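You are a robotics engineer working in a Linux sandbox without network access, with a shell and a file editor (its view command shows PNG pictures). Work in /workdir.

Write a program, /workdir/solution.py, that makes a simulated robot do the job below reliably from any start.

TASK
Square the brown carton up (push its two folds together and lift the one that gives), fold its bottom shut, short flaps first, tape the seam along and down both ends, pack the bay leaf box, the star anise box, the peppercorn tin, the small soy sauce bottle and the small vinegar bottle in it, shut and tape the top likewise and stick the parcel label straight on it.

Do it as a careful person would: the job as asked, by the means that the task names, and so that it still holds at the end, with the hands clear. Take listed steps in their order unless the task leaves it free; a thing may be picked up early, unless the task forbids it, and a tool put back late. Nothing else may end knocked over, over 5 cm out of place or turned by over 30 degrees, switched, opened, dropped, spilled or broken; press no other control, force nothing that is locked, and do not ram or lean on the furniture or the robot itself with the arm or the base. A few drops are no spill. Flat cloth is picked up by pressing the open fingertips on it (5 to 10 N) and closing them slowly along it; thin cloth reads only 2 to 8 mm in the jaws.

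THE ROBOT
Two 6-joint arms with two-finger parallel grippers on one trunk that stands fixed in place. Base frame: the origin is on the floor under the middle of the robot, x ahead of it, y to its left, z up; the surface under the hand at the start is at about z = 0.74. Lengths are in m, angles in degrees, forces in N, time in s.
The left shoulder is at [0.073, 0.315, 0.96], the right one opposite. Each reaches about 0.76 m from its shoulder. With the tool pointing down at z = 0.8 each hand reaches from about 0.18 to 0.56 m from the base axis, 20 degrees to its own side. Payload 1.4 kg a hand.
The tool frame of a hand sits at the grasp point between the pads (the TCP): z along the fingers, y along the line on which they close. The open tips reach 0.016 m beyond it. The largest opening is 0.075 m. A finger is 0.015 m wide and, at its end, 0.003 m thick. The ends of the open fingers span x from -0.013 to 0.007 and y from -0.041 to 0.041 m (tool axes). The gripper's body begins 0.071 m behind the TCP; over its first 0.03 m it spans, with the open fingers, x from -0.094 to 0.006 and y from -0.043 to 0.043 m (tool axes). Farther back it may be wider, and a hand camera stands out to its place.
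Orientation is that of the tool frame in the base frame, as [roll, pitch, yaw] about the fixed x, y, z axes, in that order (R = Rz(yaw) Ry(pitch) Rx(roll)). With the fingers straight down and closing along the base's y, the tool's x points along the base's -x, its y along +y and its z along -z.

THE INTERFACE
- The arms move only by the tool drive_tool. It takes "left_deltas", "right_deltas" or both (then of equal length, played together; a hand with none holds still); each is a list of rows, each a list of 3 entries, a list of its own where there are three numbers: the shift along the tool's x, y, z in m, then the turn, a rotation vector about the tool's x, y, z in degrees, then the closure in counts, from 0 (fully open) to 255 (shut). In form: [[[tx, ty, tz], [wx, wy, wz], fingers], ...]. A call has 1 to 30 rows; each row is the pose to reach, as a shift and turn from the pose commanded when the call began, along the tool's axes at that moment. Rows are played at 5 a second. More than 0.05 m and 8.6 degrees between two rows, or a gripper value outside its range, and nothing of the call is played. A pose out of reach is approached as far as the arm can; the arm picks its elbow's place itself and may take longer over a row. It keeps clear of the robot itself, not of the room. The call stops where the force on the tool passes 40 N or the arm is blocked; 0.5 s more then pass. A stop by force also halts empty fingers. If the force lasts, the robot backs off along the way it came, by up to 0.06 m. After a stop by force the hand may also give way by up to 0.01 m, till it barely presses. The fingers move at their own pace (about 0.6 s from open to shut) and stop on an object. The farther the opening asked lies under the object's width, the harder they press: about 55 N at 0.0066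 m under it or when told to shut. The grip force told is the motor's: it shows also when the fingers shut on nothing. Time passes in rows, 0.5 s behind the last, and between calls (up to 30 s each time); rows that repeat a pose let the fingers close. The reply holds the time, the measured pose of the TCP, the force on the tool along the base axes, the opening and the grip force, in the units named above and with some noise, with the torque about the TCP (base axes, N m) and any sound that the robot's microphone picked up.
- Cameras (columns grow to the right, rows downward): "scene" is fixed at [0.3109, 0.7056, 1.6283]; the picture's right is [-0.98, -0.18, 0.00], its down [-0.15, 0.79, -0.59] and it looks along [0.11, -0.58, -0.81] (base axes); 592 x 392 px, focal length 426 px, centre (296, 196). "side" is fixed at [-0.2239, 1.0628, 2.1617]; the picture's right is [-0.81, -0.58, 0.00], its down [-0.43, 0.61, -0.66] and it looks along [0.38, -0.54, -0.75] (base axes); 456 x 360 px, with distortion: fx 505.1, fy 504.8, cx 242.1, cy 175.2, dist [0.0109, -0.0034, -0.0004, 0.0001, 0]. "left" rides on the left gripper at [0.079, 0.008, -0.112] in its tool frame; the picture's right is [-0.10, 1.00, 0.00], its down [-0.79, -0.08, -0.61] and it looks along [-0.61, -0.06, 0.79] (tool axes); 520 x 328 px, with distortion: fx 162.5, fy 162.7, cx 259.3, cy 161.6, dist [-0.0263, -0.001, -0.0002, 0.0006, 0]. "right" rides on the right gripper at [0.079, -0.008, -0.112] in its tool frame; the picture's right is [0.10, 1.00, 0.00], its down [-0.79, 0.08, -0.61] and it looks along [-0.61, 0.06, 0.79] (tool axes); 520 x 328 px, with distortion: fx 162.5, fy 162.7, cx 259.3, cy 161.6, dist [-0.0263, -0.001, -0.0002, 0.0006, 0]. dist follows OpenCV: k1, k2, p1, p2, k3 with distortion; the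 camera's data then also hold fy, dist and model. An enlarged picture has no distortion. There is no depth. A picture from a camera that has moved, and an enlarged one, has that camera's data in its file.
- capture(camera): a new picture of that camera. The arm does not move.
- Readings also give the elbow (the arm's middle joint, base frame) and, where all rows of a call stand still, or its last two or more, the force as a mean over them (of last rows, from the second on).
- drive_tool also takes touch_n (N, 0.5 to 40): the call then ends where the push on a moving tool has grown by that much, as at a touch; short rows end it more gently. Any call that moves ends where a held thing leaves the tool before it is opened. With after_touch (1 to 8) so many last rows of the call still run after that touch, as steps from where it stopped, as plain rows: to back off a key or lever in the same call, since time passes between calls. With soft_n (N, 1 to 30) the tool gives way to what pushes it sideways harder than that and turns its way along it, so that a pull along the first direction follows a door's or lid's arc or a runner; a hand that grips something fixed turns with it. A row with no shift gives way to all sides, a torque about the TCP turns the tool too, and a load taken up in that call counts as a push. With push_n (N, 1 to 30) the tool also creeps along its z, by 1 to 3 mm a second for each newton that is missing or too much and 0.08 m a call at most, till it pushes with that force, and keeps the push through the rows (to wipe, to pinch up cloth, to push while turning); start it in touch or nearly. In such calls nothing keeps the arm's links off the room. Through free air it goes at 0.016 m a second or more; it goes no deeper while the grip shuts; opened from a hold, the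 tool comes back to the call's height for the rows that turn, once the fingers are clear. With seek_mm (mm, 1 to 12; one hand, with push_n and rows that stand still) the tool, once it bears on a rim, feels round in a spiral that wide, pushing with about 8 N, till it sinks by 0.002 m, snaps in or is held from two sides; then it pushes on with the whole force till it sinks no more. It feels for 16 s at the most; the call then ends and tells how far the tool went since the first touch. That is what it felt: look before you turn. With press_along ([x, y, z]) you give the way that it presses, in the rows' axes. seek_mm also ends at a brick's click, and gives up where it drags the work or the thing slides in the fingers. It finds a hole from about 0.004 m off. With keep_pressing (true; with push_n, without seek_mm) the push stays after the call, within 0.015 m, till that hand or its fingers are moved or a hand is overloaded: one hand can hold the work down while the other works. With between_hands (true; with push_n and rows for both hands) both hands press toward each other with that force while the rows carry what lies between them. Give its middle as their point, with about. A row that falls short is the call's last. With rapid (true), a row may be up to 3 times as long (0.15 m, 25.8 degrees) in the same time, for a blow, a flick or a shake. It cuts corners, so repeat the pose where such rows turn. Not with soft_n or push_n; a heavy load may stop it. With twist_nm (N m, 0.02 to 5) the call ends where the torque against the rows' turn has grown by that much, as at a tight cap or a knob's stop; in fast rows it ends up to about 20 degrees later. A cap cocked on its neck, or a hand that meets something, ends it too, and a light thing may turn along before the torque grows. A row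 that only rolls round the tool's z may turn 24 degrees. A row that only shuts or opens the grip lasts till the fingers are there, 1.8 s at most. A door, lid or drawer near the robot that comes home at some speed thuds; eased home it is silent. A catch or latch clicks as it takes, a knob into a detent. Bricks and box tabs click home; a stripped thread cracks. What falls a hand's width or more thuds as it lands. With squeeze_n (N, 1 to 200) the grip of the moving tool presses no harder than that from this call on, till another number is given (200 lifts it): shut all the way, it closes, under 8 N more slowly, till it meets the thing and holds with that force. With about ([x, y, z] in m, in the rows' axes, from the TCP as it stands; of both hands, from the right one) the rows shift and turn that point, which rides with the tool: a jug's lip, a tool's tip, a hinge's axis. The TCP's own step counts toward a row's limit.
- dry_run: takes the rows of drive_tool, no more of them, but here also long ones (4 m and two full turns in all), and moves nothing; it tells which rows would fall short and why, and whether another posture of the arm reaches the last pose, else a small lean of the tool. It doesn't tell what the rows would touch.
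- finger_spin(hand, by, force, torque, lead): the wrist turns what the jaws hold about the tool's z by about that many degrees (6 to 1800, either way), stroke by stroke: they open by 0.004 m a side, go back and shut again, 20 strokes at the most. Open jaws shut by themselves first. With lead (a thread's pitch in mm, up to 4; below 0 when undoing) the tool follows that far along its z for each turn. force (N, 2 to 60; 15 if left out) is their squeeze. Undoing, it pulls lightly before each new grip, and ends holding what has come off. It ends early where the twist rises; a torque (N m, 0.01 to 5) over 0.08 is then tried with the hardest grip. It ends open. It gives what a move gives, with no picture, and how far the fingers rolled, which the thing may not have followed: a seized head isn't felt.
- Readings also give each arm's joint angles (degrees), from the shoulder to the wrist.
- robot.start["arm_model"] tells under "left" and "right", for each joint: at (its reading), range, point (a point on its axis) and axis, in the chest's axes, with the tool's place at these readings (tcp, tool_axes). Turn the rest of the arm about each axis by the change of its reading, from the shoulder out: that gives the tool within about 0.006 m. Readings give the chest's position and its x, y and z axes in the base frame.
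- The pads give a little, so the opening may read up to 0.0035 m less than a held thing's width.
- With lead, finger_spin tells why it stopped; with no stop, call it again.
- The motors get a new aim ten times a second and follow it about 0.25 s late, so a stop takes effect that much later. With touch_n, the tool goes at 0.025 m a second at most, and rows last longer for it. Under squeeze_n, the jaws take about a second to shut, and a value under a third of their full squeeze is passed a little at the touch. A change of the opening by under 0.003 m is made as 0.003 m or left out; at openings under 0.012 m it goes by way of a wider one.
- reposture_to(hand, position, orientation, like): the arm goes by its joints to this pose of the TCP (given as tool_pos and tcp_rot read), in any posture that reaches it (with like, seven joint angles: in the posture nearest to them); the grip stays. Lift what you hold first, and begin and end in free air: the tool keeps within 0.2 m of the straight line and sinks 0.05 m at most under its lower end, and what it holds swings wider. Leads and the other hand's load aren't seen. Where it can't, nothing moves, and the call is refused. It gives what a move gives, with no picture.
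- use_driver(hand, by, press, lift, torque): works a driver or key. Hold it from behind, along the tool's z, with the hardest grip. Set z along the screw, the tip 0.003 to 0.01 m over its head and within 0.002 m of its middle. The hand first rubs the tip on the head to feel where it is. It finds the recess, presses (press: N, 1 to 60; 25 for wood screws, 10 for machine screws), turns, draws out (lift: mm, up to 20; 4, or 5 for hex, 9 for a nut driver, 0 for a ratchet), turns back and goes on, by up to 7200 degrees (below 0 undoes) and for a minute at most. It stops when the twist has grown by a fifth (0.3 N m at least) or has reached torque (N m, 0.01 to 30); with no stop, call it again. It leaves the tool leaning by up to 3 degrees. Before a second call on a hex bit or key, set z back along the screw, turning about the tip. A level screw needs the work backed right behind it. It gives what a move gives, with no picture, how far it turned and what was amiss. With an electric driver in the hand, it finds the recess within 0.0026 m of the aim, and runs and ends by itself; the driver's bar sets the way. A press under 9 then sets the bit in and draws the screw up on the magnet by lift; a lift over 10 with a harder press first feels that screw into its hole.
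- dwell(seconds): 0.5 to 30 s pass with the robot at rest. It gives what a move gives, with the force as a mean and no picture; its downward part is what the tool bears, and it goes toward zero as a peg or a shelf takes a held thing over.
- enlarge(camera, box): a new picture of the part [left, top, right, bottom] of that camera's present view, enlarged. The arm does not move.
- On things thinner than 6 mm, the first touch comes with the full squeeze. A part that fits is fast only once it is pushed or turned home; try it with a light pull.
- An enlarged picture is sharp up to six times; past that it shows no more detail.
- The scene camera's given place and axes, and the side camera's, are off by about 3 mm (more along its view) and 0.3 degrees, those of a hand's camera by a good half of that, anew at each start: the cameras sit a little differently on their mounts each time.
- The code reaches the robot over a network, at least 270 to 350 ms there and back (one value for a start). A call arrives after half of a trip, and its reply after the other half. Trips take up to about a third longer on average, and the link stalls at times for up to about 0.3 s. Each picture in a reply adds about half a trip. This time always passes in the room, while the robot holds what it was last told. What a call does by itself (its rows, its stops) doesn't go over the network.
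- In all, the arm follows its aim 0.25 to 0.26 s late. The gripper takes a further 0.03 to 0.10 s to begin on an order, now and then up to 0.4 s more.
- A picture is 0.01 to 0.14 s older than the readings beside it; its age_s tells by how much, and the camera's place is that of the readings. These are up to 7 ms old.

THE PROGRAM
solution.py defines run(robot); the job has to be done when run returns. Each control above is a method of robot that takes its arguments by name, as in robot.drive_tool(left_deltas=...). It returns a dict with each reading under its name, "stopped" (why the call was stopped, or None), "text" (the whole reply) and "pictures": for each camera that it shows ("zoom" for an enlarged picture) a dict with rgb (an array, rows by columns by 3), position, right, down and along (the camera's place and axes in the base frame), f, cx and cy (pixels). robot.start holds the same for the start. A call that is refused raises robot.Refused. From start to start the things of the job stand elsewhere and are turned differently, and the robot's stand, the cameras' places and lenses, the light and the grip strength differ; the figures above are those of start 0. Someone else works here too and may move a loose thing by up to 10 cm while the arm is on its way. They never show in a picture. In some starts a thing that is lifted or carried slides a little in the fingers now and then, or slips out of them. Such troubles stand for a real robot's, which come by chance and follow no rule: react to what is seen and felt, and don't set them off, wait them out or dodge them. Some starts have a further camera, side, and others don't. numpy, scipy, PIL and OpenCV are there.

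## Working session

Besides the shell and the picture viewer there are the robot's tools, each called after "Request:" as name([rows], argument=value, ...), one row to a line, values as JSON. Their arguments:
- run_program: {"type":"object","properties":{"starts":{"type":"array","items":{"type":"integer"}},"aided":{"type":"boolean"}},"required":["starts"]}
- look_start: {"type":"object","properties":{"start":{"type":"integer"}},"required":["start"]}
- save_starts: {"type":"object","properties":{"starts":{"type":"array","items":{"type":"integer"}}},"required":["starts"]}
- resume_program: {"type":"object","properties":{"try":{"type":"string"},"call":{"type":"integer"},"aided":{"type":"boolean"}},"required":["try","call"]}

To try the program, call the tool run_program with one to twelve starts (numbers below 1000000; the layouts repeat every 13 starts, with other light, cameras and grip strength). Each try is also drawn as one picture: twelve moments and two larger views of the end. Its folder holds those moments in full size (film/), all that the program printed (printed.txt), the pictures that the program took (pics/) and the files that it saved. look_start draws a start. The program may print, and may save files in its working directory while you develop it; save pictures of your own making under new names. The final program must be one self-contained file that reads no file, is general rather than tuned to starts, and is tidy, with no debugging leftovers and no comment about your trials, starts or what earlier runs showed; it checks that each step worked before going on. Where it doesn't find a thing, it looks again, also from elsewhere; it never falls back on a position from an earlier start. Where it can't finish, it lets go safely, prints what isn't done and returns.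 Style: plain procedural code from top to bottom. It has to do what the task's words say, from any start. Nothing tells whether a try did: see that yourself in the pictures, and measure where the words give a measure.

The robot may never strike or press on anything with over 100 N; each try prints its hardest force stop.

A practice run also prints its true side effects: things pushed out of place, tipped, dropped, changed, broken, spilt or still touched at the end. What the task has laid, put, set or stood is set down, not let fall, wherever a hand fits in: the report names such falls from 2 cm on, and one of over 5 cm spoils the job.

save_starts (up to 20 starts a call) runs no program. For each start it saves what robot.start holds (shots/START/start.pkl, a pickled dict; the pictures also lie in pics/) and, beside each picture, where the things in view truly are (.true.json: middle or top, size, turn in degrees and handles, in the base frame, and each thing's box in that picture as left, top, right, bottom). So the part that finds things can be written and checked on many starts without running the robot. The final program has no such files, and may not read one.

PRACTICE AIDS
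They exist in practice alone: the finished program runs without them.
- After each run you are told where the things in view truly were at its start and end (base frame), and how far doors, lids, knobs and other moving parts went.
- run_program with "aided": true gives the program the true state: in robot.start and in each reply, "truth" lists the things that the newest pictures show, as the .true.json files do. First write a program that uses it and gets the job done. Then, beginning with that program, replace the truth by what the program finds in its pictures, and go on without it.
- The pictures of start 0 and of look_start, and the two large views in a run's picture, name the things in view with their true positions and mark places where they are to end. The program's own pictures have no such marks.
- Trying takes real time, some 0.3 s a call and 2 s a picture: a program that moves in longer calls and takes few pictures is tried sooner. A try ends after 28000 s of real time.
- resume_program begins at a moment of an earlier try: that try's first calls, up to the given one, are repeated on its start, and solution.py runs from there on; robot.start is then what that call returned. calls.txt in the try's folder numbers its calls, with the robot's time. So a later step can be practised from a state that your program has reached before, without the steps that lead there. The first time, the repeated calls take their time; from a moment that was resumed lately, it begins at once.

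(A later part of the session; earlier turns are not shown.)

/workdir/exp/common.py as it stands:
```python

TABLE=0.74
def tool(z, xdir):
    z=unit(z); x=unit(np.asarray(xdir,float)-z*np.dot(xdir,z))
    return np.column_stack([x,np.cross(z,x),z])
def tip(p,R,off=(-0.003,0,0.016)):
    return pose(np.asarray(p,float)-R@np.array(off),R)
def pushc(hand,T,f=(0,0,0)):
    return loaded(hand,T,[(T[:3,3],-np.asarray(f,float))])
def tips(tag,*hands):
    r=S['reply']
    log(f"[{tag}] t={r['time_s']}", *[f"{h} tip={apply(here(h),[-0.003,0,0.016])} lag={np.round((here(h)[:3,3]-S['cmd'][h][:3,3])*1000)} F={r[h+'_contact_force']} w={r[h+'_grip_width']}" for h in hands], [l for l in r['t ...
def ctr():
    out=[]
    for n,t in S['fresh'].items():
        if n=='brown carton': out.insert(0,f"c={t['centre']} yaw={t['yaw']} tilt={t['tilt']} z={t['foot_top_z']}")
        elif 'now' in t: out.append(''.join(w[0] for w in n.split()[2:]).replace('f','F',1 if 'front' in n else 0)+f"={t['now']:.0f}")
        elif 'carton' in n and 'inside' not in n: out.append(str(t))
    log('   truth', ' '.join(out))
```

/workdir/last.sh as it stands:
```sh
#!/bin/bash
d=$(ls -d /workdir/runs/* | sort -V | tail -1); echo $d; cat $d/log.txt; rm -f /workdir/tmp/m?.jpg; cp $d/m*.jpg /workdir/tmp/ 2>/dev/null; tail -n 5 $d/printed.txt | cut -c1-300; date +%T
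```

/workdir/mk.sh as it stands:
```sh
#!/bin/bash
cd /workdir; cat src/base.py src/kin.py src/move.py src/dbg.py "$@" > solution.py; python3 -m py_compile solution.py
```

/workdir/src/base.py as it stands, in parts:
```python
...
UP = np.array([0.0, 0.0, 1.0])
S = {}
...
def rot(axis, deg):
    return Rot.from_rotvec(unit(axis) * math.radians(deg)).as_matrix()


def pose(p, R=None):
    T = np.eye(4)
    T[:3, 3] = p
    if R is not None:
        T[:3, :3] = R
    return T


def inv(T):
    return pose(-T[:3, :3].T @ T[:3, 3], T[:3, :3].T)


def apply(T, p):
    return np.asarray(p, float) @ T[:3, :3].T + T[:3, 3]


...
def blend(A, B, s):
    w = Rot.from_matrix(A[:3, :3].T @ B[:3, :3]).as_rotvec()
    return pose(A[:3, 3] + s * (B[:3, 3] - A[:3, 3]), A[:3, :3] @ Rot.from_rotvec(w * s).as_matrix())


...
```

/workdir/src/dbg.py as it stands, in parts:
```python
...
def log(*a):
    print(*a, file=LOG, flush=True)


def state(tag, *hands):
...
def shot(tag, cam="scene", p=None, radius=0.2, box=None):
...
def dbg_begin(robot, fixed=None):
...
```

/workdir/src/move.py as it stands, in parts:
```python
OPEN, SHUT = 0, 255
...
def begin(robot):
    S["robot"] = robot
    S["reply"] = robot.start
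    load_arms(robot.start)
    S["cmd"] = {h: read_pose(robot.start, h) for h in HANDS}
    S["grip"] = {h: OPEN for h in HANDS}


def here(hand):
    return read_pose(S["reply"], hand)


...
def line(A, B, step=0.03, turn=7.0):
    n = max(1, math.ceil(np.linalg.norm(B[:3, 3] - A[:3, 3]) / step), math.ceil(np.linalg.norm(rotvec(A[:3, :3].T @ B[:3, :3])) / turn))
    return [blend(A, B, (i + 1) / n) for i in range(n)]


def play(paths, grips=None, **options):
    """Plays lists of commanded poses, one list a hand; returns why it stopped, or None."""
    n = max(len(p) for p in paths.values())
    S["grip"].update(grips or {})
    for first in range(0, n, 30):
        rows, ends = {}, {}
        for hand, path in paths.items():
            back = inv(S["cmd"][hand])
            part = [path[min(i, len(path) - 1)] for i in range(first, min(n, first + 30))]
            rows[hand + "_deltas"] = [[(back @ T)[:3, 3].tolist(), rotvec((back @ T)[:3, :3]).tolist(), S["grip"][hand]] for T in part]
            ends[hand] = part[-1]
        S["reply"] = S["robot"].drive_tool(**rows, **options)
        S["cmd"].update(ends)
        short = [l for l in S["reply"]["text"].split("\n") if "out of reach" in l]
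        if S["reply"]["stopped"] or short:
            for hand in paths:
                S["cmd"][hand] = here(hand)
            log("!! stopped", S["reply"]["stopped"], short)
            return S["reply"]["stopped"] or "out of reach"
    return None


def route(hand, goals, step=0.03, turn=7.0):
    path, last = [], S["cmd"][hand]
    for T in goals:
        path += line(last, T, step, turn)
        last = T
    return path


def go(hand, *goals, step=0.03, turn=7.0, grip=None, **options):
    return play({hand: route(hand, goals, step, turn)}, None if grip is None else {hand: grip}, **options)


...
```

View /workdir/tmp/m0.jpg

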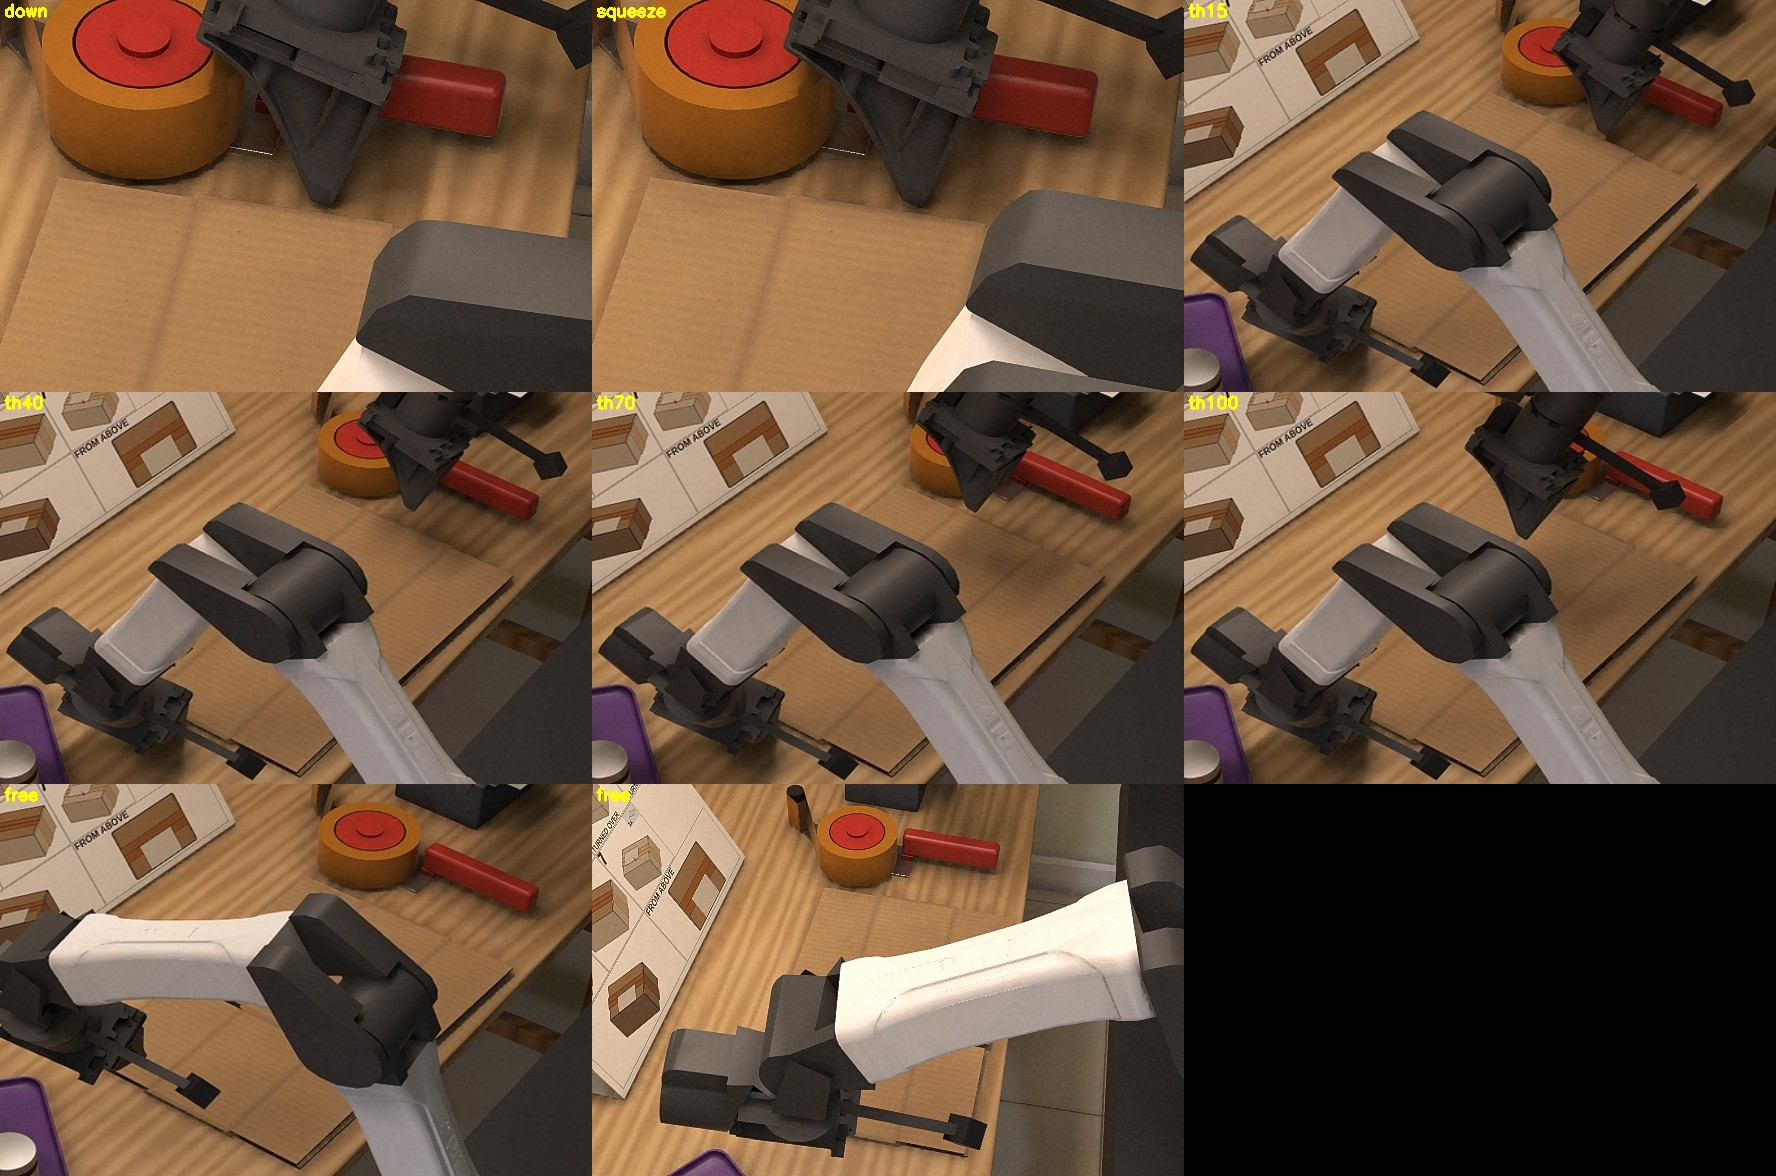

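```bash
cd /workdir && cat > exp/s1.py <<'E'

def run(robot):
    begin(robot); dbg_begin(robot)
    t=S['truth']['brown carton']
    C=pose([t['centre'][0],t['centre'][1],TABLE],rot(UP,t['yaw']+90))
    Rc=C[:3,:3]
    RL=Rc@tool([0.35,-0.75,-1],[-1,0,0]); RR=Rc@tool([0.35,0.3,-1],[-1,0,0])
    def L(v,w): return tip(apply(C,[0,v,w]),RL)
    def R(v,w): return tip(apply(C,[-0.01,v,w]),RR)
    play({'left':route('left',[L(0.13,0.15),L(0.13,0.03)],0.025),'right':route('right',[R(-0.275,0.15),R(-0.275,0.03)],0.025)},{'left':SHUT,'right':SHUT})
    play({'left':route('left',[L(0.13,-0.002)],0.008),'right':route('right',[R(-0.275,-0.005)],0.008)}); tips('down','left','right')
    zl=apply(here('left'),[-0.003,0,0.016])[2]-TABLE; zr=apply(here('right'),[-0.003,0,0.016])[2]-TABLE
    play({'left':route('left',[L(0.13,zl+0.002),pushc('left',L(0.115,zl),[0,-6,-3])],0.005),'right':route('right',[R(-0.275,zr+0.002),pushc('right',R(-0.262,zr),[0,9,-1])],0.005)}); tips('squeeze','left','right')
    shot('squeeze','scene',apply(C,[0,-0.26,0.02]),0.1); ctr()
    last=0
    for th in (8,20,40,70,100):
        path=[pushc('right',R(-0.11-0.15*math.cos(math.radians(a)),zr+0.145*math.sin(math.radians(a))),(9 if a<10 else 5)*np.array([0,math.cos(math.radians(a)),-math.sin(math.radians(a))*0.5])) for a in np.arange(last+2,th+0.1,2)]
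        last=th
        play({'right':path}); tips(f'th{th}','left','right')
        shot(f'th{th}','side',apply(C,[0,-0.05,0.08]),0.22); ctr()
    play({'left':route('left',[L(0.15,0.03),L(0.2,0.2),L(0.45,0.25)],0.02),'right':route('right',[R(-0.16,0.15),R(-0.3,0.2)],0.02)})
    shot('free','side',apply(C,[0,-0.05,0.08]),0.22); ctr()
    robot.dwell(seconds=5)
    shot('free','scene',apply(C,[0,-0.05,0.08]),0.22); ctr()
E
./mk.sh src/gun0.py exp/common.py exp/s1.py
```

```text
(no output)
```

Request:
run_program(starts=[0], aided=true)

```text
start 0: the program ran to its end; ended at 41 s after 18 calls; force stops 0; side effects: none; picture: runs/011_start0/film.png
truly, at the start (base frame, m): brown carton middle [0.419, 0.047, 0.742], turned -91.0 degrees; bay leaf box middle [0.67, 0.404, 0.76], turned 139.0 degrees; brown carton inside top [0.375, 0.048, 0.818], turned -91.0 degrees; star anise box middle [0.585, 0.306, 0.764], turned 139.0 degrees; peppercorn tin middle [0.497, 0.33, 0.772], turned 139.0 degrees; small soy sauce bottle middle [0.633, 0.49, 0.784], turned 139.0 degrees; small vinegar bottle middle [0.564, 0.41, 0.784], turned 139.0 degrees; parcel label middle [0.461, -0.459, 0.815], turned -94.0 degrees; label feeder middle [0.487, -0.461, 0.777], turned -94.0 degrees; red tape gun middle [0.469, -0.287, 0.769], turned -4.0 degrees; brown carton right bottom flap middle [0.33, -0.136, 0.744], turned to -0.0 degrees (shut 90.0, open 0.0); brown carton back bottom flap middle [0.327, -0.101, 0.751], turned to 0.0 degrees (shut 90.0, open 0.0); brown carton back wall middle [0.416, -0.103, 0.751], turned to 178.0 degrees (shut 90.0, open 0.0); brown carton back top flap middle [0.504, -0.105, 0.751], turned to 0.0 degrees (shut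 90.0, open 0.0)
truly, at the end (base frame, m): brown carton middle [0.419, 0.085, 0.742], turned -94.0 degrees; bay leaf box middle [0.67, 0.404, 0.76], turned 139.0 degrees; brown carton inside top [0.374, 0.088, 0.818], turned -94.0 degrees; star anise box middle [0.585, 0.306, 0.764], turned 139.0 degrees; peppercorn tin middle [0.497, 0.33, 0.772], turned 139.0 degrees; small soy sauce bottle middle [0.633, 0.49, 0.784], turned 139.0 degrees; small vinegar bottle middle [0.564, 0.41, 0.784], turned 139.0 degrees; parcel label middle [0.461, -0.459, 0.815], turned -94.0 degrees; red tape gun middle [0.469, -0.287, 0.769], turned -4.0 degrees; brown carton right wall middle [0.407, -0.093, 0.776], turned to 27.0 degrees (shut 90.0, open 0.0); brown carton back wall middle [0.41, -0.049, 0.814], turned to 153.0 degrees (shut 90.0, open 0.0); brown carton right bottom flap middle [0.323, -0.087, 0.776], turned to -0.0 degrees (shut 90.0, open 0.0); brown carton right top flap middle [0.492, -0.098, 0.776], turned to -0.0 degrees (shut 90.0, open 0.0); brown carton back bottom flap middle [0.322, -0.043, 0.814], turned to -0.0 degrees (shut 90.0, open 0.0); brown carton back top flap middle [0.499, -0.054, 0.814], turned to 0.0 degrees (shut 90.0, open 0.0); label feeder middle [0.487, -0.461, 0.777], turned -94.0 degrees
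truly, parts that move: brown carton right bottom flap turns from 90 (shut) to 0 (open) degrees: -0 at the start, -0 to -0 on the way, -0 at the end; brown carton back bottom flap turns from 90 (shut) to 0 (open) degrees: 0 at the start, 0 to 0 on the way, -0 at the end; brown carton back wall turns from 90 (shut) to 0 (open) degrees: 178 at the start, 110.4 to 178 on the way, 153 at the end; brown carton back top flap turns from 90 (shut) to 0 (open) degrees: 0 at the start, 0 to 0 on the way, 0 at the end; brown carton left wall turns from 90 (shut) to 0 (open) degrees: 2 at the start, 2 to 69.6 on the way, 27 at the end; brown carton left bottom flap turns from 90 (shut) to 0 (open) degrees: 0 at the start, 0 to 0 on the way, -0 at the end; brown carton left top flap turns from 90 (shut) to 0 (open) degrees: 0 at the start, 0 to 0 on the way, 0 at the end; brown carton front bottom flap turns from 90 (shut) to 0 (open) degrees: 0 at the start, 0 to 0.3 on the way, 0.3 at the end
```

```bash
cd /workdir && ./last.sh
```

```text
/workdir/runs/011_start0
[down] t=6.9 left tip=[0.4241 0.179  0.7502] lag=[ 3.  2. 12.] F=[-4.8, 2.2, 9.2] w=0.0 right tip=[ 0.4057 -0.2293  0.7448] lag=[ 1. -1. 10.] F=[-2.9, -1.8, 8.1] w=0.0 
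[squeeze] t=10.5 left tip=[0.4164 0.1583 0.7514] lag=[ 6. 12.  1.] F=[-1.2, 6.4, 4.9] w=0.0 right tip=[ 0.4012 -0.2071  0.7479] lag=[  2. -28.  -6.] F=[-0.4, -8.7, 2.4] w=0.0 
   truth c=[0.42, 0.049, 0.742] yaw=-92.0 tilt=0 z=[0.74, 0.744] lw=2 rbf=-0 lbf=0 bw=178 ltf=0 bbf=0 Fbf=0
[th8] t=12.8 left tip=[0.4164 0.1583 0.7515] lag=[ 6. 12.  1.] F=[-0.4, 6.0, 3.7] w=0.0 right tip=[ 0.396  -0.2064  0.7583] lag=[ -4. -31. -16.] F=[-0.5, -8.1, -3.4] w=0.0 
   truth c=[0.418, 0.049, 0.745] yaw=-93.0 tilt=1 z=[0.74, 0.75] lw=2 rbf=-0 lbf=0 bw=178 ltf=0 bbf=0 Fbf=0
[th20] t=15.5 left tip=[0.4164 0.1583 0.7515] lag=[ 6. 12.  1.] F=[0.7, 7.0, 4.3] w=0.0 right tip=[ 0.3978 -0.2054  0.7874] lag=[ -4. -20. -10.] F=[-0.2, -5.1, -3.0] w=0.0 
   truth c=[0.419, 0.05, 0.753] yaw=-92.0 tilt=6 z=[0.74, 0.767] lw=2 rbf=-0 lbf=0 bw=178 ltf=0 bbf=0 Fbf=0
[th40] t=19.0 left tip=[0.4164 0.1583 0.7515] lag=[ 6. 12.  1.] F=[-0.6, 6.4, 4.7] w=0.0 right tip=[ 0.3971 -0.1972  0.8245] lag=[ -4. -33. -14.] F=[0.0, -8.6, -0.9] w=0.0 
   truth c=[0.418, 0.051, 0.764] yaw=-93.0 tilt=12 z=[0.74, 0.789] lw=2 rbf=-0 lbf=0 bw=178 ltf=0 bbf=0 Fbf=0
[th70] t=23.6 left tip=[0.4164 0.1585 0.7514] lag=[ 6. 12.  1.] F=[1.2, 6.3, 3.2] w=0.0 right tip=[ 0.3936 -0.1822  0.8625] lag=[ -7. -68. -13.] F=[-2.9, -15.0, 3.0] w=0.0 
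   truth c=[0.417, 0.054, 0.776] yaw=-93.0 tilt=18 z=[0.74, 0.812] lw=2 rbf=-0 lbf=0 bw=178 ltf=0 bbf=0 Fbf=0 Ftf=0
[th100] t=28.1 left tip=[0.4196 0.1665 0.7512] lag=[ 9. 20.  1.] F=[-0.2, 8.8, 4.9] w=0.0 right tip=[ 0.3906 -0.1032  0.8837] lag=[-10. -53.   8.] F=[-2.5, -9.4, 12.3] w=0.0 
   truth c=[0.416, 0.057, 0.743] yaw=-95.0 tilt=0 z=[0.74, 0.745] lw=70 lbf=-0 rbf=-0 bw=110 ltf=0 bbf=-0 Fbf=0 btf=0
!! stopped None ['left hand out of reach, approached as far as the arm can: row 21 (row 21: joint 4 at its end (1 is at the shoulder); short by 0.012 m and 0.0 degrees)']
   truth c=[0.419, 0.085, 0.742] yaw=-94.0 tilt=0 z=[0.74, 0.743] bw=153 rbf=-0 bbf=-0 btf=0 lw=27
   truth c=[0.419, 0.085, 0.742] yaw=-94.0 tilt=0 z=[0.74, 0.743] bw=153 rbf=-0 bbf=-0 btf=0 lw=27
12:18:30
```

View /workdir/tmp/m0.jpg

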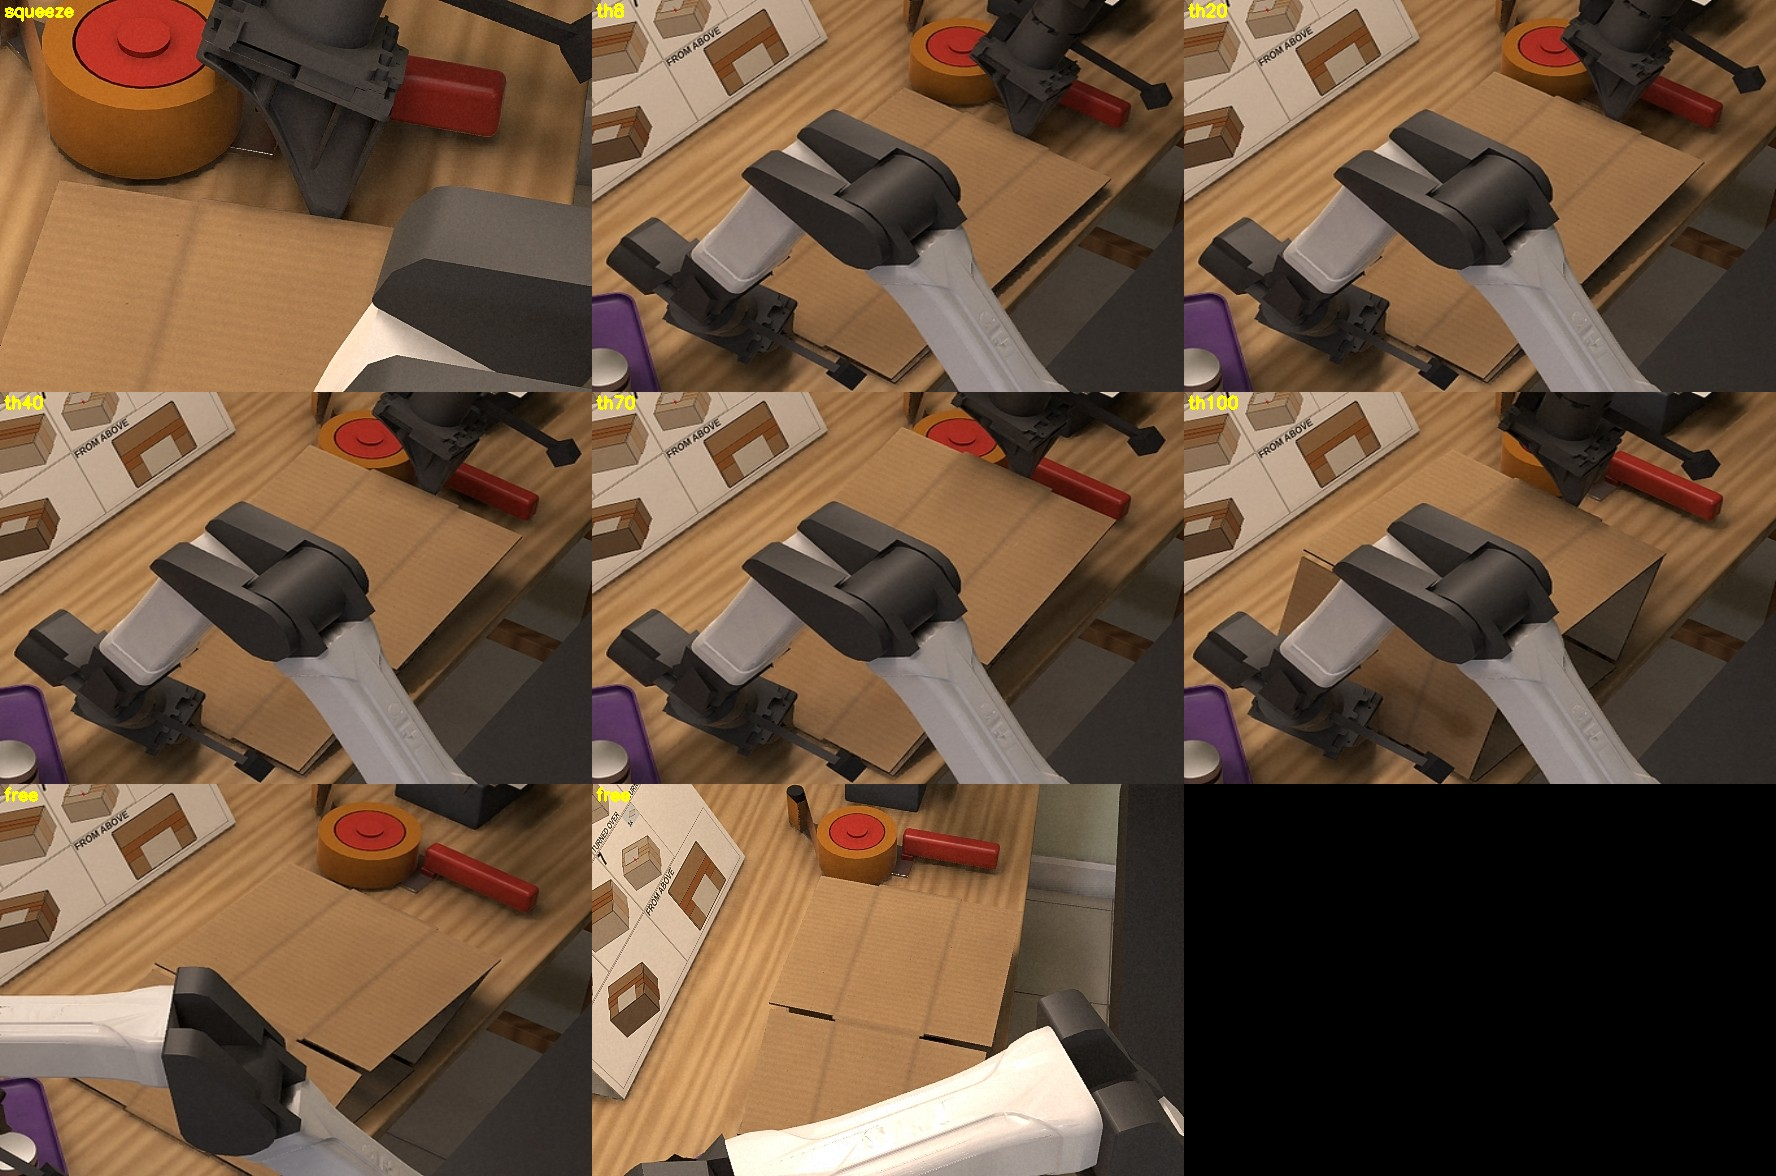

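```bash
cd /workdir && cat >> src/dbg.py <<'E'


def save_state():
    import pickle, copy
    S["history"] = S.get("history", {})
    S["history"][S["reply"]["time_s"]] = copy.deepcopy({k: v for k, v in S.items() if k not in ("robot", "reply", "history", "fixed", "fresh")})
    pickle.dump((S["history"], S.get("fixed")), open("state.pkl", "wb"))


def resume(robot, name):
    import pickle
    hist, fixed = pickle.load(open(f"/workdir/runs/{name}/state.pkl", "rb"))
    S["robot"] = robot
    S["reply"] = robot.start if "left_tool_pos" in robot.start else robot.dwell(seconds=0.5)
    t = max(k for k in hist if k <= S["reply"]["time_s"] + 0.05)
    S.update(hist[t])
    S["fixed"] = fixed
    S["fresh"] = {}
    log("resumed at", S["reply"]["time_s"], "state of", t)
E
python3 - <<'E'
s=open('/workdir/src/move.py').read()
s=s.replace('''        short = [''','''        save_state()
        short = [''')
open('/workdir/src/move.py','w').write(s)
E
cat > exp/s1.py <<'E'

def run(robot):
    begin(robot); dbg_begin(robot)
    t=S['truth']['brown carton']
    C=pose([t['centre'][0],t['centre'][1],TABLE],rot(UP,t['yaw']+90))
    S['C']=C
    Rc=C[:3,:3]
    RL=Rc@tool([0.3,-1.2,-1],[-1,0,0]); RR=Rc@tool([0.35,0.3,-1],[-1,0,0])
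    def L(v,w): return tip(apply(C,[0,v,w]),RL)
    def R(v,w,a=0): return tip(apply(C,[0,v,w]),rot(Rc[:,0],a*0.3)@RR)
    play({'left':route('left',[L(0.13,0.15),L(0.13,0.03)],0.025),'right':route('right',[R(-0.275,0.15),R(-0.275,0.03)],0.025)},{'left':SHUT,'right':SHUT})
    play({'left':route('left',[L(0.13,-0.002)],0.008),'right':route('right',[R(-0.275,-0.005)],0.008)}); tips('down','left','right')
    zl=apply(here('left'),[-0.003,0,0.016])[2]-TABLE; zr=apply(here('right'),[-0.003,0,0.016])[2]-TABLE
    play({'left':route('left',[L(0.13,zl+0.002),pushc('left',L(0.113,zl),[0,-14,-4])],0.005),'right':route('right',[R(-0.275,zr+0.002),pushc('right',R(-0.258,zr),[0,16,-1])],0.005)}); tips('squeeze','left','right')
    last=0
    for th in (8,20,45,70,90,110):
        path=[pushc('right',R(-0.11-0.148*math.cos(math.radians(a)),zr+0.14*math.sin(math.radians(a)),a),(16 if a<14 else 5)*np.array([0,math.cos(math.radians(min(a,40))),-math.sin(math.radians(min(a,40)))])) for a in np.arange(last+2.5,th+1,2.5)]
        last=th
        play({'right':path,'left':[pushc('left',L(0.113,zl),[0,-14 if th<20 else -6,-5])]}); tips(f'th{th}','left','right')
        shot(f'th{th}','side',apply(C,[0,-0.05,0.08]),0.22); ctr()
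    play({'right':route('right',[R(-0.12,0.14,90),R(-0.3,0.2)],0.01)})
    shot('free','side',apply(C,[0,-0.05,0.08]),0.22); ctr()
    go('left',L(0.15,0.03),L(0.2,0.15))
    robot.dwell(seconds=5)
    shot('free','side',apply(C,[0,-0.05,0.08]),0.22); ctr()
E
./mk.sh src/gun0.py exp/common.py exp/s1.py
```

```text
(no output)
```

Request:
run_program(starts=[0], aided=true)

```text
start 0: the program crashed; ended at 15 s after 6 calls; force stops 0; side effects: padala carton is still touched; padala carton right is still touched; picture: runs/012_start0/film.png
truly, at the start (base frame, m): brown carton middle [0.419, 0.047, 0.742], turned -91.0 degrees; bay leaf box middle [0.67, 0.404, 0.76], turned 139.0 degrees; brown carton inside top [0.375, 0.048, 0.818], turned -91.0 degrees; star anise box middle [0.585, 0.306, 0.764], turned 139.0 degrees; peppercorn tin middle [0.497, 0.33, 0.772], turned 139.0 degrees; small soy sauce bottle middle [0.633, 0.49, 0.784], turned 139.0 degrees; small vinegar bottle middle [0.564, 0.41, 0.784], turned 139.0 degrees; parcel label middle [0.461, -0.459, 0.815], turned -94.0 degrees; label feeder middle [0.487, -0.461, 0.777], turned -94.0 degrees; red tape gun middle [0.469, -0.287, 0.769], turned -4.0 degrees; brown carton right bottom flap middle [0.33, -0.136, 0.744], turned to -0.0 degrees (shut 90.0, open 0.0); brown carton back bottom flap middle [0.327, -0.101, 0.751], turned to 0.0 degrees (shut 90.0, open 0.0); brown carton back wall middle [0.416, -0.103, 0.751], turned to 178.0 degrees (shut 90.0, open 0.0); brown carton back top flap middle [0.504, -0.105, 0.751], turned to 0.0 degrees (shut 90.0, open 0.0)
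truly, at the end (base frame, m): brown carton middle [0.419, 0.047, 0.743], turned -92.0 degrees; bay leaf box middle [0.67, 0.404, 0.76], turned 139.0 degrees; brown carton inside top [0.374, 0.05, 0.82], turned -92.0 degrees; star anise box middle [0.585, 0.306, 0.764], turned 139.0 degrees; peppercorn tin middle [0.497, 0.33, 0.772], turned 139.0 degrees; small soy sauce bottle middle [0.633, 0.49, 0.784], turned 139.0 degrees; small vinegar bottle middle [0.564, 0.41, 0.784], turned 139.0 degrees; parcel label middle [0.461, -0.459, 0.815], turned -94.0 degrees; brown carton right wall middle [0.412, -0.138, 0.749], turned to 2.0 degrees (shut 90.0, open 0.0); brown carton left wall middle [0.42, 0.082, 0.749], turned to 2.0 degrees (shut 90.0, open 0.0); brown carton right bottom flap middle [0.327, -0.135, 0.749], turned to -0.0 degrees (shut 90.0, open 0.0); brown carton left bottom flap middle [0.335, 0.085, 0.749], turned to 0.0 degrees (shut 90.0, open 0.0); red tape gun middle [0.469, -0.287, 0.769], turned -4.0 degrees; brown carton back wall middle [0.413, -0.103, 0.755], turned to 178.0 degrees (shut 90.0, open 0.0); brown carton left top flap middle [0.505, 0.079, 0.749], turned to 0.0 degrees (shut 90.0, open 0.0); brown carton back bottom flap middle [0.324, -0.099, 0.755], turned to 0.0 degrees (shut 90.0, open 0.0)
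truly, parts that move: brown carton right bottom flap turns from 90 (shut) to 0 (open) degrees: -0 at the start, -0 to -0 on the way, -0 at the end; brown carton back bottom flap turns from 90 (shut) to 0 (open) degrees: 0 at the start, 0 to 0 on the way, 0 at the end; brown carton back wall turns from 90 (shut) to 0 (open) degrees: 178 at the start, 178 to 178 on the way, 178 at the end; brown carton back top flap turns from 90 (shut) to 0 (open) degrees: 0 at the start, 0 to 0 on the way, 0 at the end; brown carton left wall turns from 90 (shut) to 0 (open) degrees: 2 at the start, 2 to 2 on the way, 2 at the end; brown carton left bottom flap turns from 90 (shut) to 0 (open) degrees: 0 at the start, 0 to 0 on the way, 0 at the end; brown carton left top flap turns from 90 (shut) to 0 (open) degrees: 0 at the start, 0 to 0 on the way, 0 at the end; brown carton front bottom flap turns from 90 (shut) to 0 (open) degrees: 0 at the start, 0 to 0 on the way, 0 at the end
Traceback (most recent call last):
  File "solution.py", line 369, in run
    play({'right':path,'left':[pushc('left',L(0.113,zl),[0,-14 if th<20 else -6,-5])]}); tips(f'th{th}','left','right')
    ~~~~^^^^^^^^^^^^^^^^^^^^^^^^^^^^^^^^^^^^^^^^^^^^^^^^^^^^^^^^^^^^^^^^^^^^^^^^^^^^^^^
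  File "solution.py", line 153, in play
    S["reply"] = S["robot"].drive_tool(**rows, **options)
                 ~~~~~~~~~~~~~~~~~~~~~^^^^^^^^^^^^^^^^^^^
Refused: row 3 steps farther than a row can; nothing moved
```

```bash
cd /workdir && ./last.sh
```

```text
/workdir/runs/012_start0
[down] t=7.0 left tip=[0.4221 0.1782 0.749 ] lag=[ 1.  1. 11.] F=[-3.3, 0.6, 6.3] w=0.0 right tip=[ 0.416  -0.2297  0.7448] lag=[ 2. -2. 10.] F=[-2.0, -1.2, 8.2] w=0.0 
[squeeze] t=11.9 left tip=[0.4135 0.1565 0.7509] lag=[12. 28. -5.] F=[-0.2, 13.4, 2.9] w=0.0 right tip=[ 0.4112 -0.2065  0.7483] lag=[  6. -60. -16.] F=[-0.1, -16.5, 3.0] w=0.0 
[th8] t=13.5 left tip=[0.4134 0.1563 0.7506] lag=[13. 26. -2.] F=[-1.7, 13.6, 5.3] w=0.0 right tip=[ 0.4081 -0.2071  0.7545] lag=[  8. -58. -25.] F=[0.8, -13.6, -1.9] w=0.0 
   truth c=[0.419, 0.047, 0.743] yaw=-92.0 tilt=1 z=[0.74, 0.747] lw=2 rbf=-0 lbf=0 bw=178 ltf=0 bbf=0 Fbf=0
           ~~~~~~~~~~~~^^
Refused: row 3 steps farther than a row can; nothing moved
12:19:49
```

View /workdir/tmp/m0.jpg

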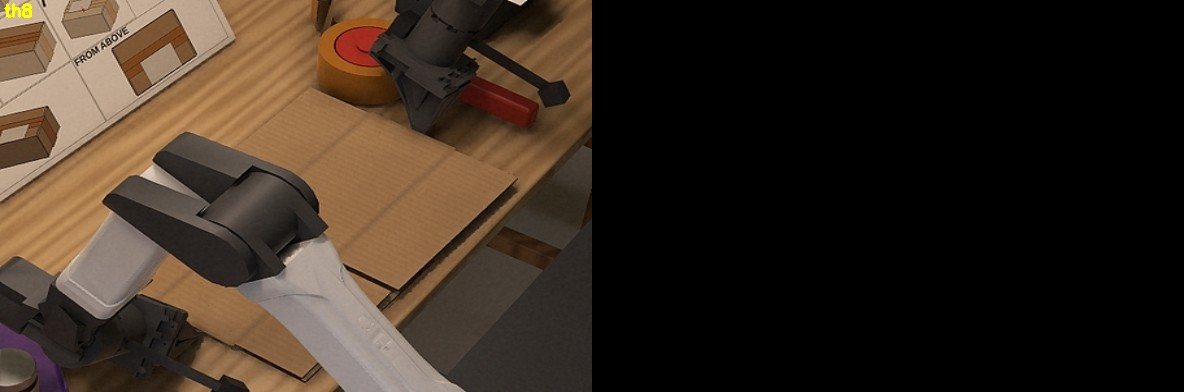

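```bash
cd /workdir && python3 - <<'E'
s=open('/workdir/src/move.py').read()
s=s.replace('''    S["grip"].update(grips or {})
''','''    S["grip"].update(grips or {})
    fine = {hand: [] for hand in paths}
    for i in range(n):
        legs = {hand: ((fine[hand] or [S["cmd"][hand]])[-1], path[min(i, len(path) - 1)]) for hand, path in paths.items()}
        k = max(len(line(A, B, 0.045, 8.0)) for A, B in legs.values())
        for hand, (A, B) in legs.items():
            fine[hand] += [blend(A, B, (j + 1) / k) for j in range(k)]
    paths, n = fine, len(fine[hand])
''')
open('/workdir/src/move.py','w').write(s)
E
cat > exp/s1.py <<'E'

def run(robot):
    begin(robot); dbg_begin(robot)
    t=S['truth']['brown carton']
    C=pose([t['centre'][0],t['centre'][1],TABLE],rot(UP,t['yaw']+90))
    S['C']=C
    Rc=C[:3,:3]
    RL=Rc@tool([0.3,-1.2,-1],[-1,0,0]); RR=Rc@tool([0.35,0.3,-1],[-1,0,0])
    def L(v,w): return tip(apply(C,[0,v,w]),RL)
    def R(v,w,a=0): return tip(apply(C,[0,v,w]),rot(Rc[:,0],a*0.3)@RR)
    play({'left':route('left',[L(0.13,0.15),L(0.13,0.03)],0.025),'right':route('right',[R(-0.275,0.15),R(-0.275,0.03)],0.025)},{'left':SHUT,'right':SHUT})
    play({'left':route('left',[L(0.13,-0.002)],0.008),'right':route('right',[R(-0.275,-0.005)],0.008)}); tips('down','left','right')
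    zl=apply(here('left'),[-0.003,0,0.016])[2]-TABLE; zr=apply(here('right'),[-0.003,0,0.016])[2]-TABLE
    play({'left':route('left',[L(0.13,zl+0.002),pushc('left',L(0.113,zl),[0,-10,-4])],0.005),'right':route('right',[R(-0.275,zr+0.002),pushc('right',R(-0.258,zr+0.002),[0,12,0])],0.005)}); tips('squeeze','left','right')
    for f in (12,15,18,21,24,27,30):
        play({'right':route('right',[pushc('right',R(-0.255,zr+0.045),[0,f,-f*0.1])],0.005),'left':route('left',[pushc('left',L(0.113,zl),[0,-f*0.8,-4])],0.005)}); tips(f'f{f}','left','right')
        if apply(inv(C),apply(here('right'),[-0.003,0,0.016]))[1]>-0.235: break
    shot(f'f{f}','side',apply(C,[0,-0.05,0.08]),0.22); ctr()
    last=30
    for th in (50,70,90,110):
        path=[pushc('right',R(-0.11-0.148*math.cos(math.radians(a)),zr+0.14*math.sin(math.radians(a)),a),5*np.array([0,math.cos(math.radians(min(a,40))),-math.sin(math.radians(min(a,40)))])) for a in np.arange(last+2.5,th+1,2.5)]
        last=th
        play({'right':path,'left':route('left',[pushc('left',L(0.113,zl),[0,-5,-5])],0.006)}); tips(f'th{th}','left','right')
        shot(f'th{th}','side',apply(C,[0,-0.05,0.08]),0.22); ctr()
    play({'right':route('right',[R(-0.12,0.14,90),R(-0.3,0.2)],0.01)})
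    shot('free','side',apply(C,[0,-0.05,0.08]),0.22); ctr()
    go('left',L(0.15,0.03),L(0.2,0.15))
    robot.dwell(seconds=5)
    shot('free','side',apply(C,[0,-0.05,0.08]),0.22); ctr()
E
./mk.sh src/gun0.py exp/common.py exp/s1.py
```

```text
(no output)
```

Request:
run_program(starts=[0], aided=true)

```text
start 0: the program ran to its end; ended at 53 s after 24 calls; force stops 0; side effects: none; picture: runs/013_start0/film.png
truly, at the start (base frame, m): brown carton middle [0.419, 0.047, 0.742], turned -91.0 degrees; bay leaf box middle [0.67, 0.404, 0.76], turned 139.0 degrees; brown carton inside top [0.375, 0.048, 0.818], turned -91.0 degrees; star anise box middle [0.585, 0.306, 0.764], turned 139.0 degrees; peppercorn tin middle [0.497, 0.33, 0.772], turned 139.0 degrees; small soy sauce bottle middle [0.633, 0.49, 0.784], turned 139.0 degrees; small vinegar bottle middle [0.564, 0.41, 0.784], turned 139.0 degrees; parcel label middle [0.461, -0.459, 0.815], turned -94.0 degrees; label feeder middle [0.487, -0.461, 0.777], turned -94.0 degrees; red tape gun middle [0.469, -0.287, 0.769], turned -4.0 degrees; brown carton right bottom flap middle [0.33, -0.136, 0.744], turned to -0.0 degrees (shut 90.0, open 0.0); brown carton back bottom flap middle [0.327, -0.101, 0.751], turned to 0.0 degrees (shut 90.0, open 0.0); brown carton back wall middle [0.416, -0.103, 0.751], turned to 178.0 degrees (shut 90.0, open 0.0); brown carton back top flap middle [0.504, -0.105, 0.751], turned to 0.0 degrees (shut 90.0, open 0.0)
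truly, at the end (base frame, m): brown carton middle [0.421, 0.047, 0.742], turned -91.0 degrees; bay leaf box middle [0.67, 0.404, 0.76], turned 139.0 degrees; brown carton inside top [0.376, 0.048, 0.818], turned -91.0 degrees; star anise box middle [0.585, 0.306, 0.764], turned 139.0 degrees; peppercorn tin middle [0.497, 0.33, 0.772], turned 139.0 degrees; small soy sauce bottle middle [0.633, 0.49, 0.784], turned 139.0 degrees; small vinegar bottle middle [0.564, 0.41, 0.784], turned 139.0 degrees; parcel label middle [0.461, -0.459, 0.815], turned -94.0 degrees; red tape gun middle [0.469, -0.287, 0.769], turned -4.0 degrees; brown carton left wall middle [0.421, 0.086, 0.769], turned to 18.0 degrees (shut 90.0, open 0.0); brown carton right wall middle [0.418, -0.135, 0.765], turned to 18.0 degrees (shut 90.0, open 0.0); brown carton left bottom flap middle [0.337, 0.088, 0.769], turned to -0.0 degrees (shut 90.0, open 0.0); brown carton back wall middle [0.419, -0.095, 0.792], turned to 162.0 degrees (shut 90.0, open 0.0); brown carton left top flap middle [0.506, 0.085, 0.769], turned to -0.0 degrees (shut 90.0, open 0.0); brown carton right bottom flap middle [0.333, -0.133, 0.765], turned to -0.2 degrees (shut 90.0, open 0.0); brown carton back bottom flap middle [0.33, -0.094, 0.792], turned to 0.0 degrees (shut 90.0, open 0.0)
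truly, parts that move: brown carton right bottom flap turns from 90 (shut) to 0 (open) degrees: -0 at the start, -0.2 to -0 on the way, -0.2 at the end; brown carton back bottom flap turns from 90 (shut) to 0 (open) degrees: 0 at the start, 0 to 0 on the way, 0 at the end; brown carton back wall turns from 90 (shut) to 0 (open) degrees: 178 at the start, 113 to 178 on the way, 162 at the end; brown carton back top flap turns from 90 (shut) to 0 (open) degrees: 0 at the start, 0 to 0 on the way, 0 at the end; brown carton left wall turns from 90 (shut) to 0 (open) degrees: 2 at the start, 2 to 67 on the way, 18 at the end; brown carton left bottom flap turns from 90 (shut) to 0 (open) degrees: 0 at the start, 0 to 0 on the way, -0 at the end; brown carton left top flap turns from 90 (shut) to 0 (open) degrees: 0 at the start, 0 to 0 on the way, -0 at the end; brown carton front bottom flap turns from 90 (shut) to 0 (open) degrees: 0 at the start, 0 to 0.9 on the way, 0.8 at the end
```

```bash
cd /workdir && ./last.sh
```

```text
/workdir/runs/013_start0
[down] t=6.9 left tip=[0.4219 0.1785 0.7491] lag=[ 1.  2. 11.] F=[-4.7, 0.7, 6.2] w=0.0 right tip=[ 0.4162 -0.2297  0.7448] lag=[ 2. -2. 10.] F=[-1.6, -0.8, 6.8] w=0.0 
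[squeeze] t=11.3 left tip=[0.4183 0.1572 0.7502] lag=[12. 18.  0.] F=[1.0, 10.0, 2.0] w=0.0 right tip=[ 0.4127 -0.2083  0.7482] lag=[  2. -47. -14.] F=[0.1, -12.7, 0.4] w=0.0 
[f12] t=14.0 left tip=[0.4183 0.1573 0.7502] lag=[12. 17.  1.] F=[0.2, 9.5, 3.4] w=0.0 right tip=[ 0.4055 -0.2063  0.7829] lag=[ -2. -47. -20.] F=[0.5, -11.9, -1.4] w=0.0 
[f15] t=15.5 left tip=[0.4181 0.1569 0.7503] lag=[14. 23. -2.] F=[0.0, 11.8, 3.8] w=0.0 right tip=[ 0.4067 -0.2049  0.7853] lag=[  2. -57. -21.] F=[-2.0, -12.7, 0.4] w=0.0 
[f18] t=17.0 left tip=[0.4181 0.1561 0.7512] lag=[17. 28. -5.] F=[2.4, 14.3, 3.2] w=0.0 right tip=[ 0.4066 -0.2033  0.7859] lag=[  5. -66. -25.] F=[-2.4, -16.3, 0.6] w=0.0 
[f21] t=18.5 left tip=[0.418  0.1563 0.7512] lag=[20. 34. -9.] F=[0.3, 16.1, 3.3] w=0.0 right tip=[ 0.4067 -0.2017  0.7862] lag=[  9. -76. -29.] F=[-2.7, -19.1, 1.7] w=0.0 
[f24] t=20.0 left tip=[0.4178 0.1559 0.7513] lag=[ 23.  39. -12.] F=[-1.4, 17.3, 3.7] w=0.0 right tip=[ 0.4066 -0.2004  0.7864] lag=[ 13. -85. -34.] F=[-1.8, -21.9, 1.5] w=0.0 
[f27] t=21.5 left tip=[0.4175 0.1555 0.7515] lag=[ 25.  44. -16.] F=[0.9, 19.8, 3.0] w=0.0 right tip=[ 0.4059 -0.1991  0.7866] lag=[ 16. -94. -39.] F=[-0.5, -22.9, 2.3] w=0.0 
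[f30] t=23.0 left tip=[0.4174 0.1549 0.7514] lag=[ 28.  49. -20.] F=[0.7, 21.8, 3.2] w=0.0 right tip=[ 0.4054 -0.1978  0.7868] lag=[  20. -103.  -44.] F=[1.0, -26.2, 0.8] w=0.0 
   truth c=[0.416, 0.05, 0.753] yaw=-92.0 tilt=6 z=[0.741, 0.766] lw=2 rbf=-0 lbf=0 bw=178 ltf=0 bbf=0 Fbf=0
[th50] t=27.1 left tip=[0.4148 0.1586 0.7495] lag=[ 5.  5. 10.] F=[0.9, 6.0, 4.5] w=0.0 right tip=[ 0.4135 -0.1997  0.8275] lag=[  8. -48. -19.] F=[-0.9, -10.5, -0.1] w=0.0 
   truth c=[0.416, 0.05, 0.766] yaw=-90.0 tilt=12 z=[0.74, 0.791] lw=2 rbf=-0 lbf=0 bw=178 ltf=0 bbf=0 Fbf=0
[th70] t=30.3 left tip=[0.4174 0.168  0.7489] lag=[ 8. 14. 10.] F=[0.2, 11.3, 6.0] w=0.0 right tip=[ 0.4297 -0.1812  0.8483] lag=[ 22. -71. -21.] F=[0.9, -18.8, 3.3] w=0.0 
   truth c=[0.423, 0.062, 0.772] yaw=-88.0 tilt=15 z=[0.741, 0.803] lw=2 rbf=-0 lbf=0 bw=178 ltf=0 bbf=0 Fbf=0
[th90] t=33.4 left tip=[0.4187 0.1707 0.749 ] lag=[ 9. 17. 10.] F=[-0.6, 10.2, 7.2] w=0.0 right tip=[ 0.4124 -0.0663  0.8775] lag=[ 5. -8.  1.] F=[1.3, -2.2, 3.4] w=0.0 
   truth c=[0.419, 0.063, 0.771] yaw=-91.0 tilt=15 z=[0.74, 0.803] lw=57 rbf=-0 bw=123 lbf=0 ltf=0 bbf=0 btf=0 Fbf=1
[th110] t=36.6 left tip=[0.419  0.1693 0.7492] lag=[ 9. 15. 10.] F=[0.2, 8.6, 7.0] w=0.0 right tip=[ 0.4174 -0.0197  0.8697] lag=[ 10. -11.   3.] F=[-0.7, -4.0, 4.2] w=0.0 
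   truth c=[0.423, 0.074, 0.802] yaw=-89.0 tilt=33 z=[0.74, 0.865] lw=34 bw=146 rbf=-0 lbf=0 bbf=0 ltf=0 rtf=-0 btf=0
   truth c=[0.421, 0.047, 0.742] yaw=-91.0 tilt=0 z=[0.74, 0.743] lw=18 lbf=-0 ltf=-0 Fbf=1 Ftf=1 bw=162 rbf=-0
   truth c=[0.421, 0.047, 0.742] yaw=-91.0 tilt=0 z=[0.74, 0.743] lw=18 lbf=-0 bw=162 ltf=-0 rbf=-0 bbf=0 btf=0
12:21:54
```

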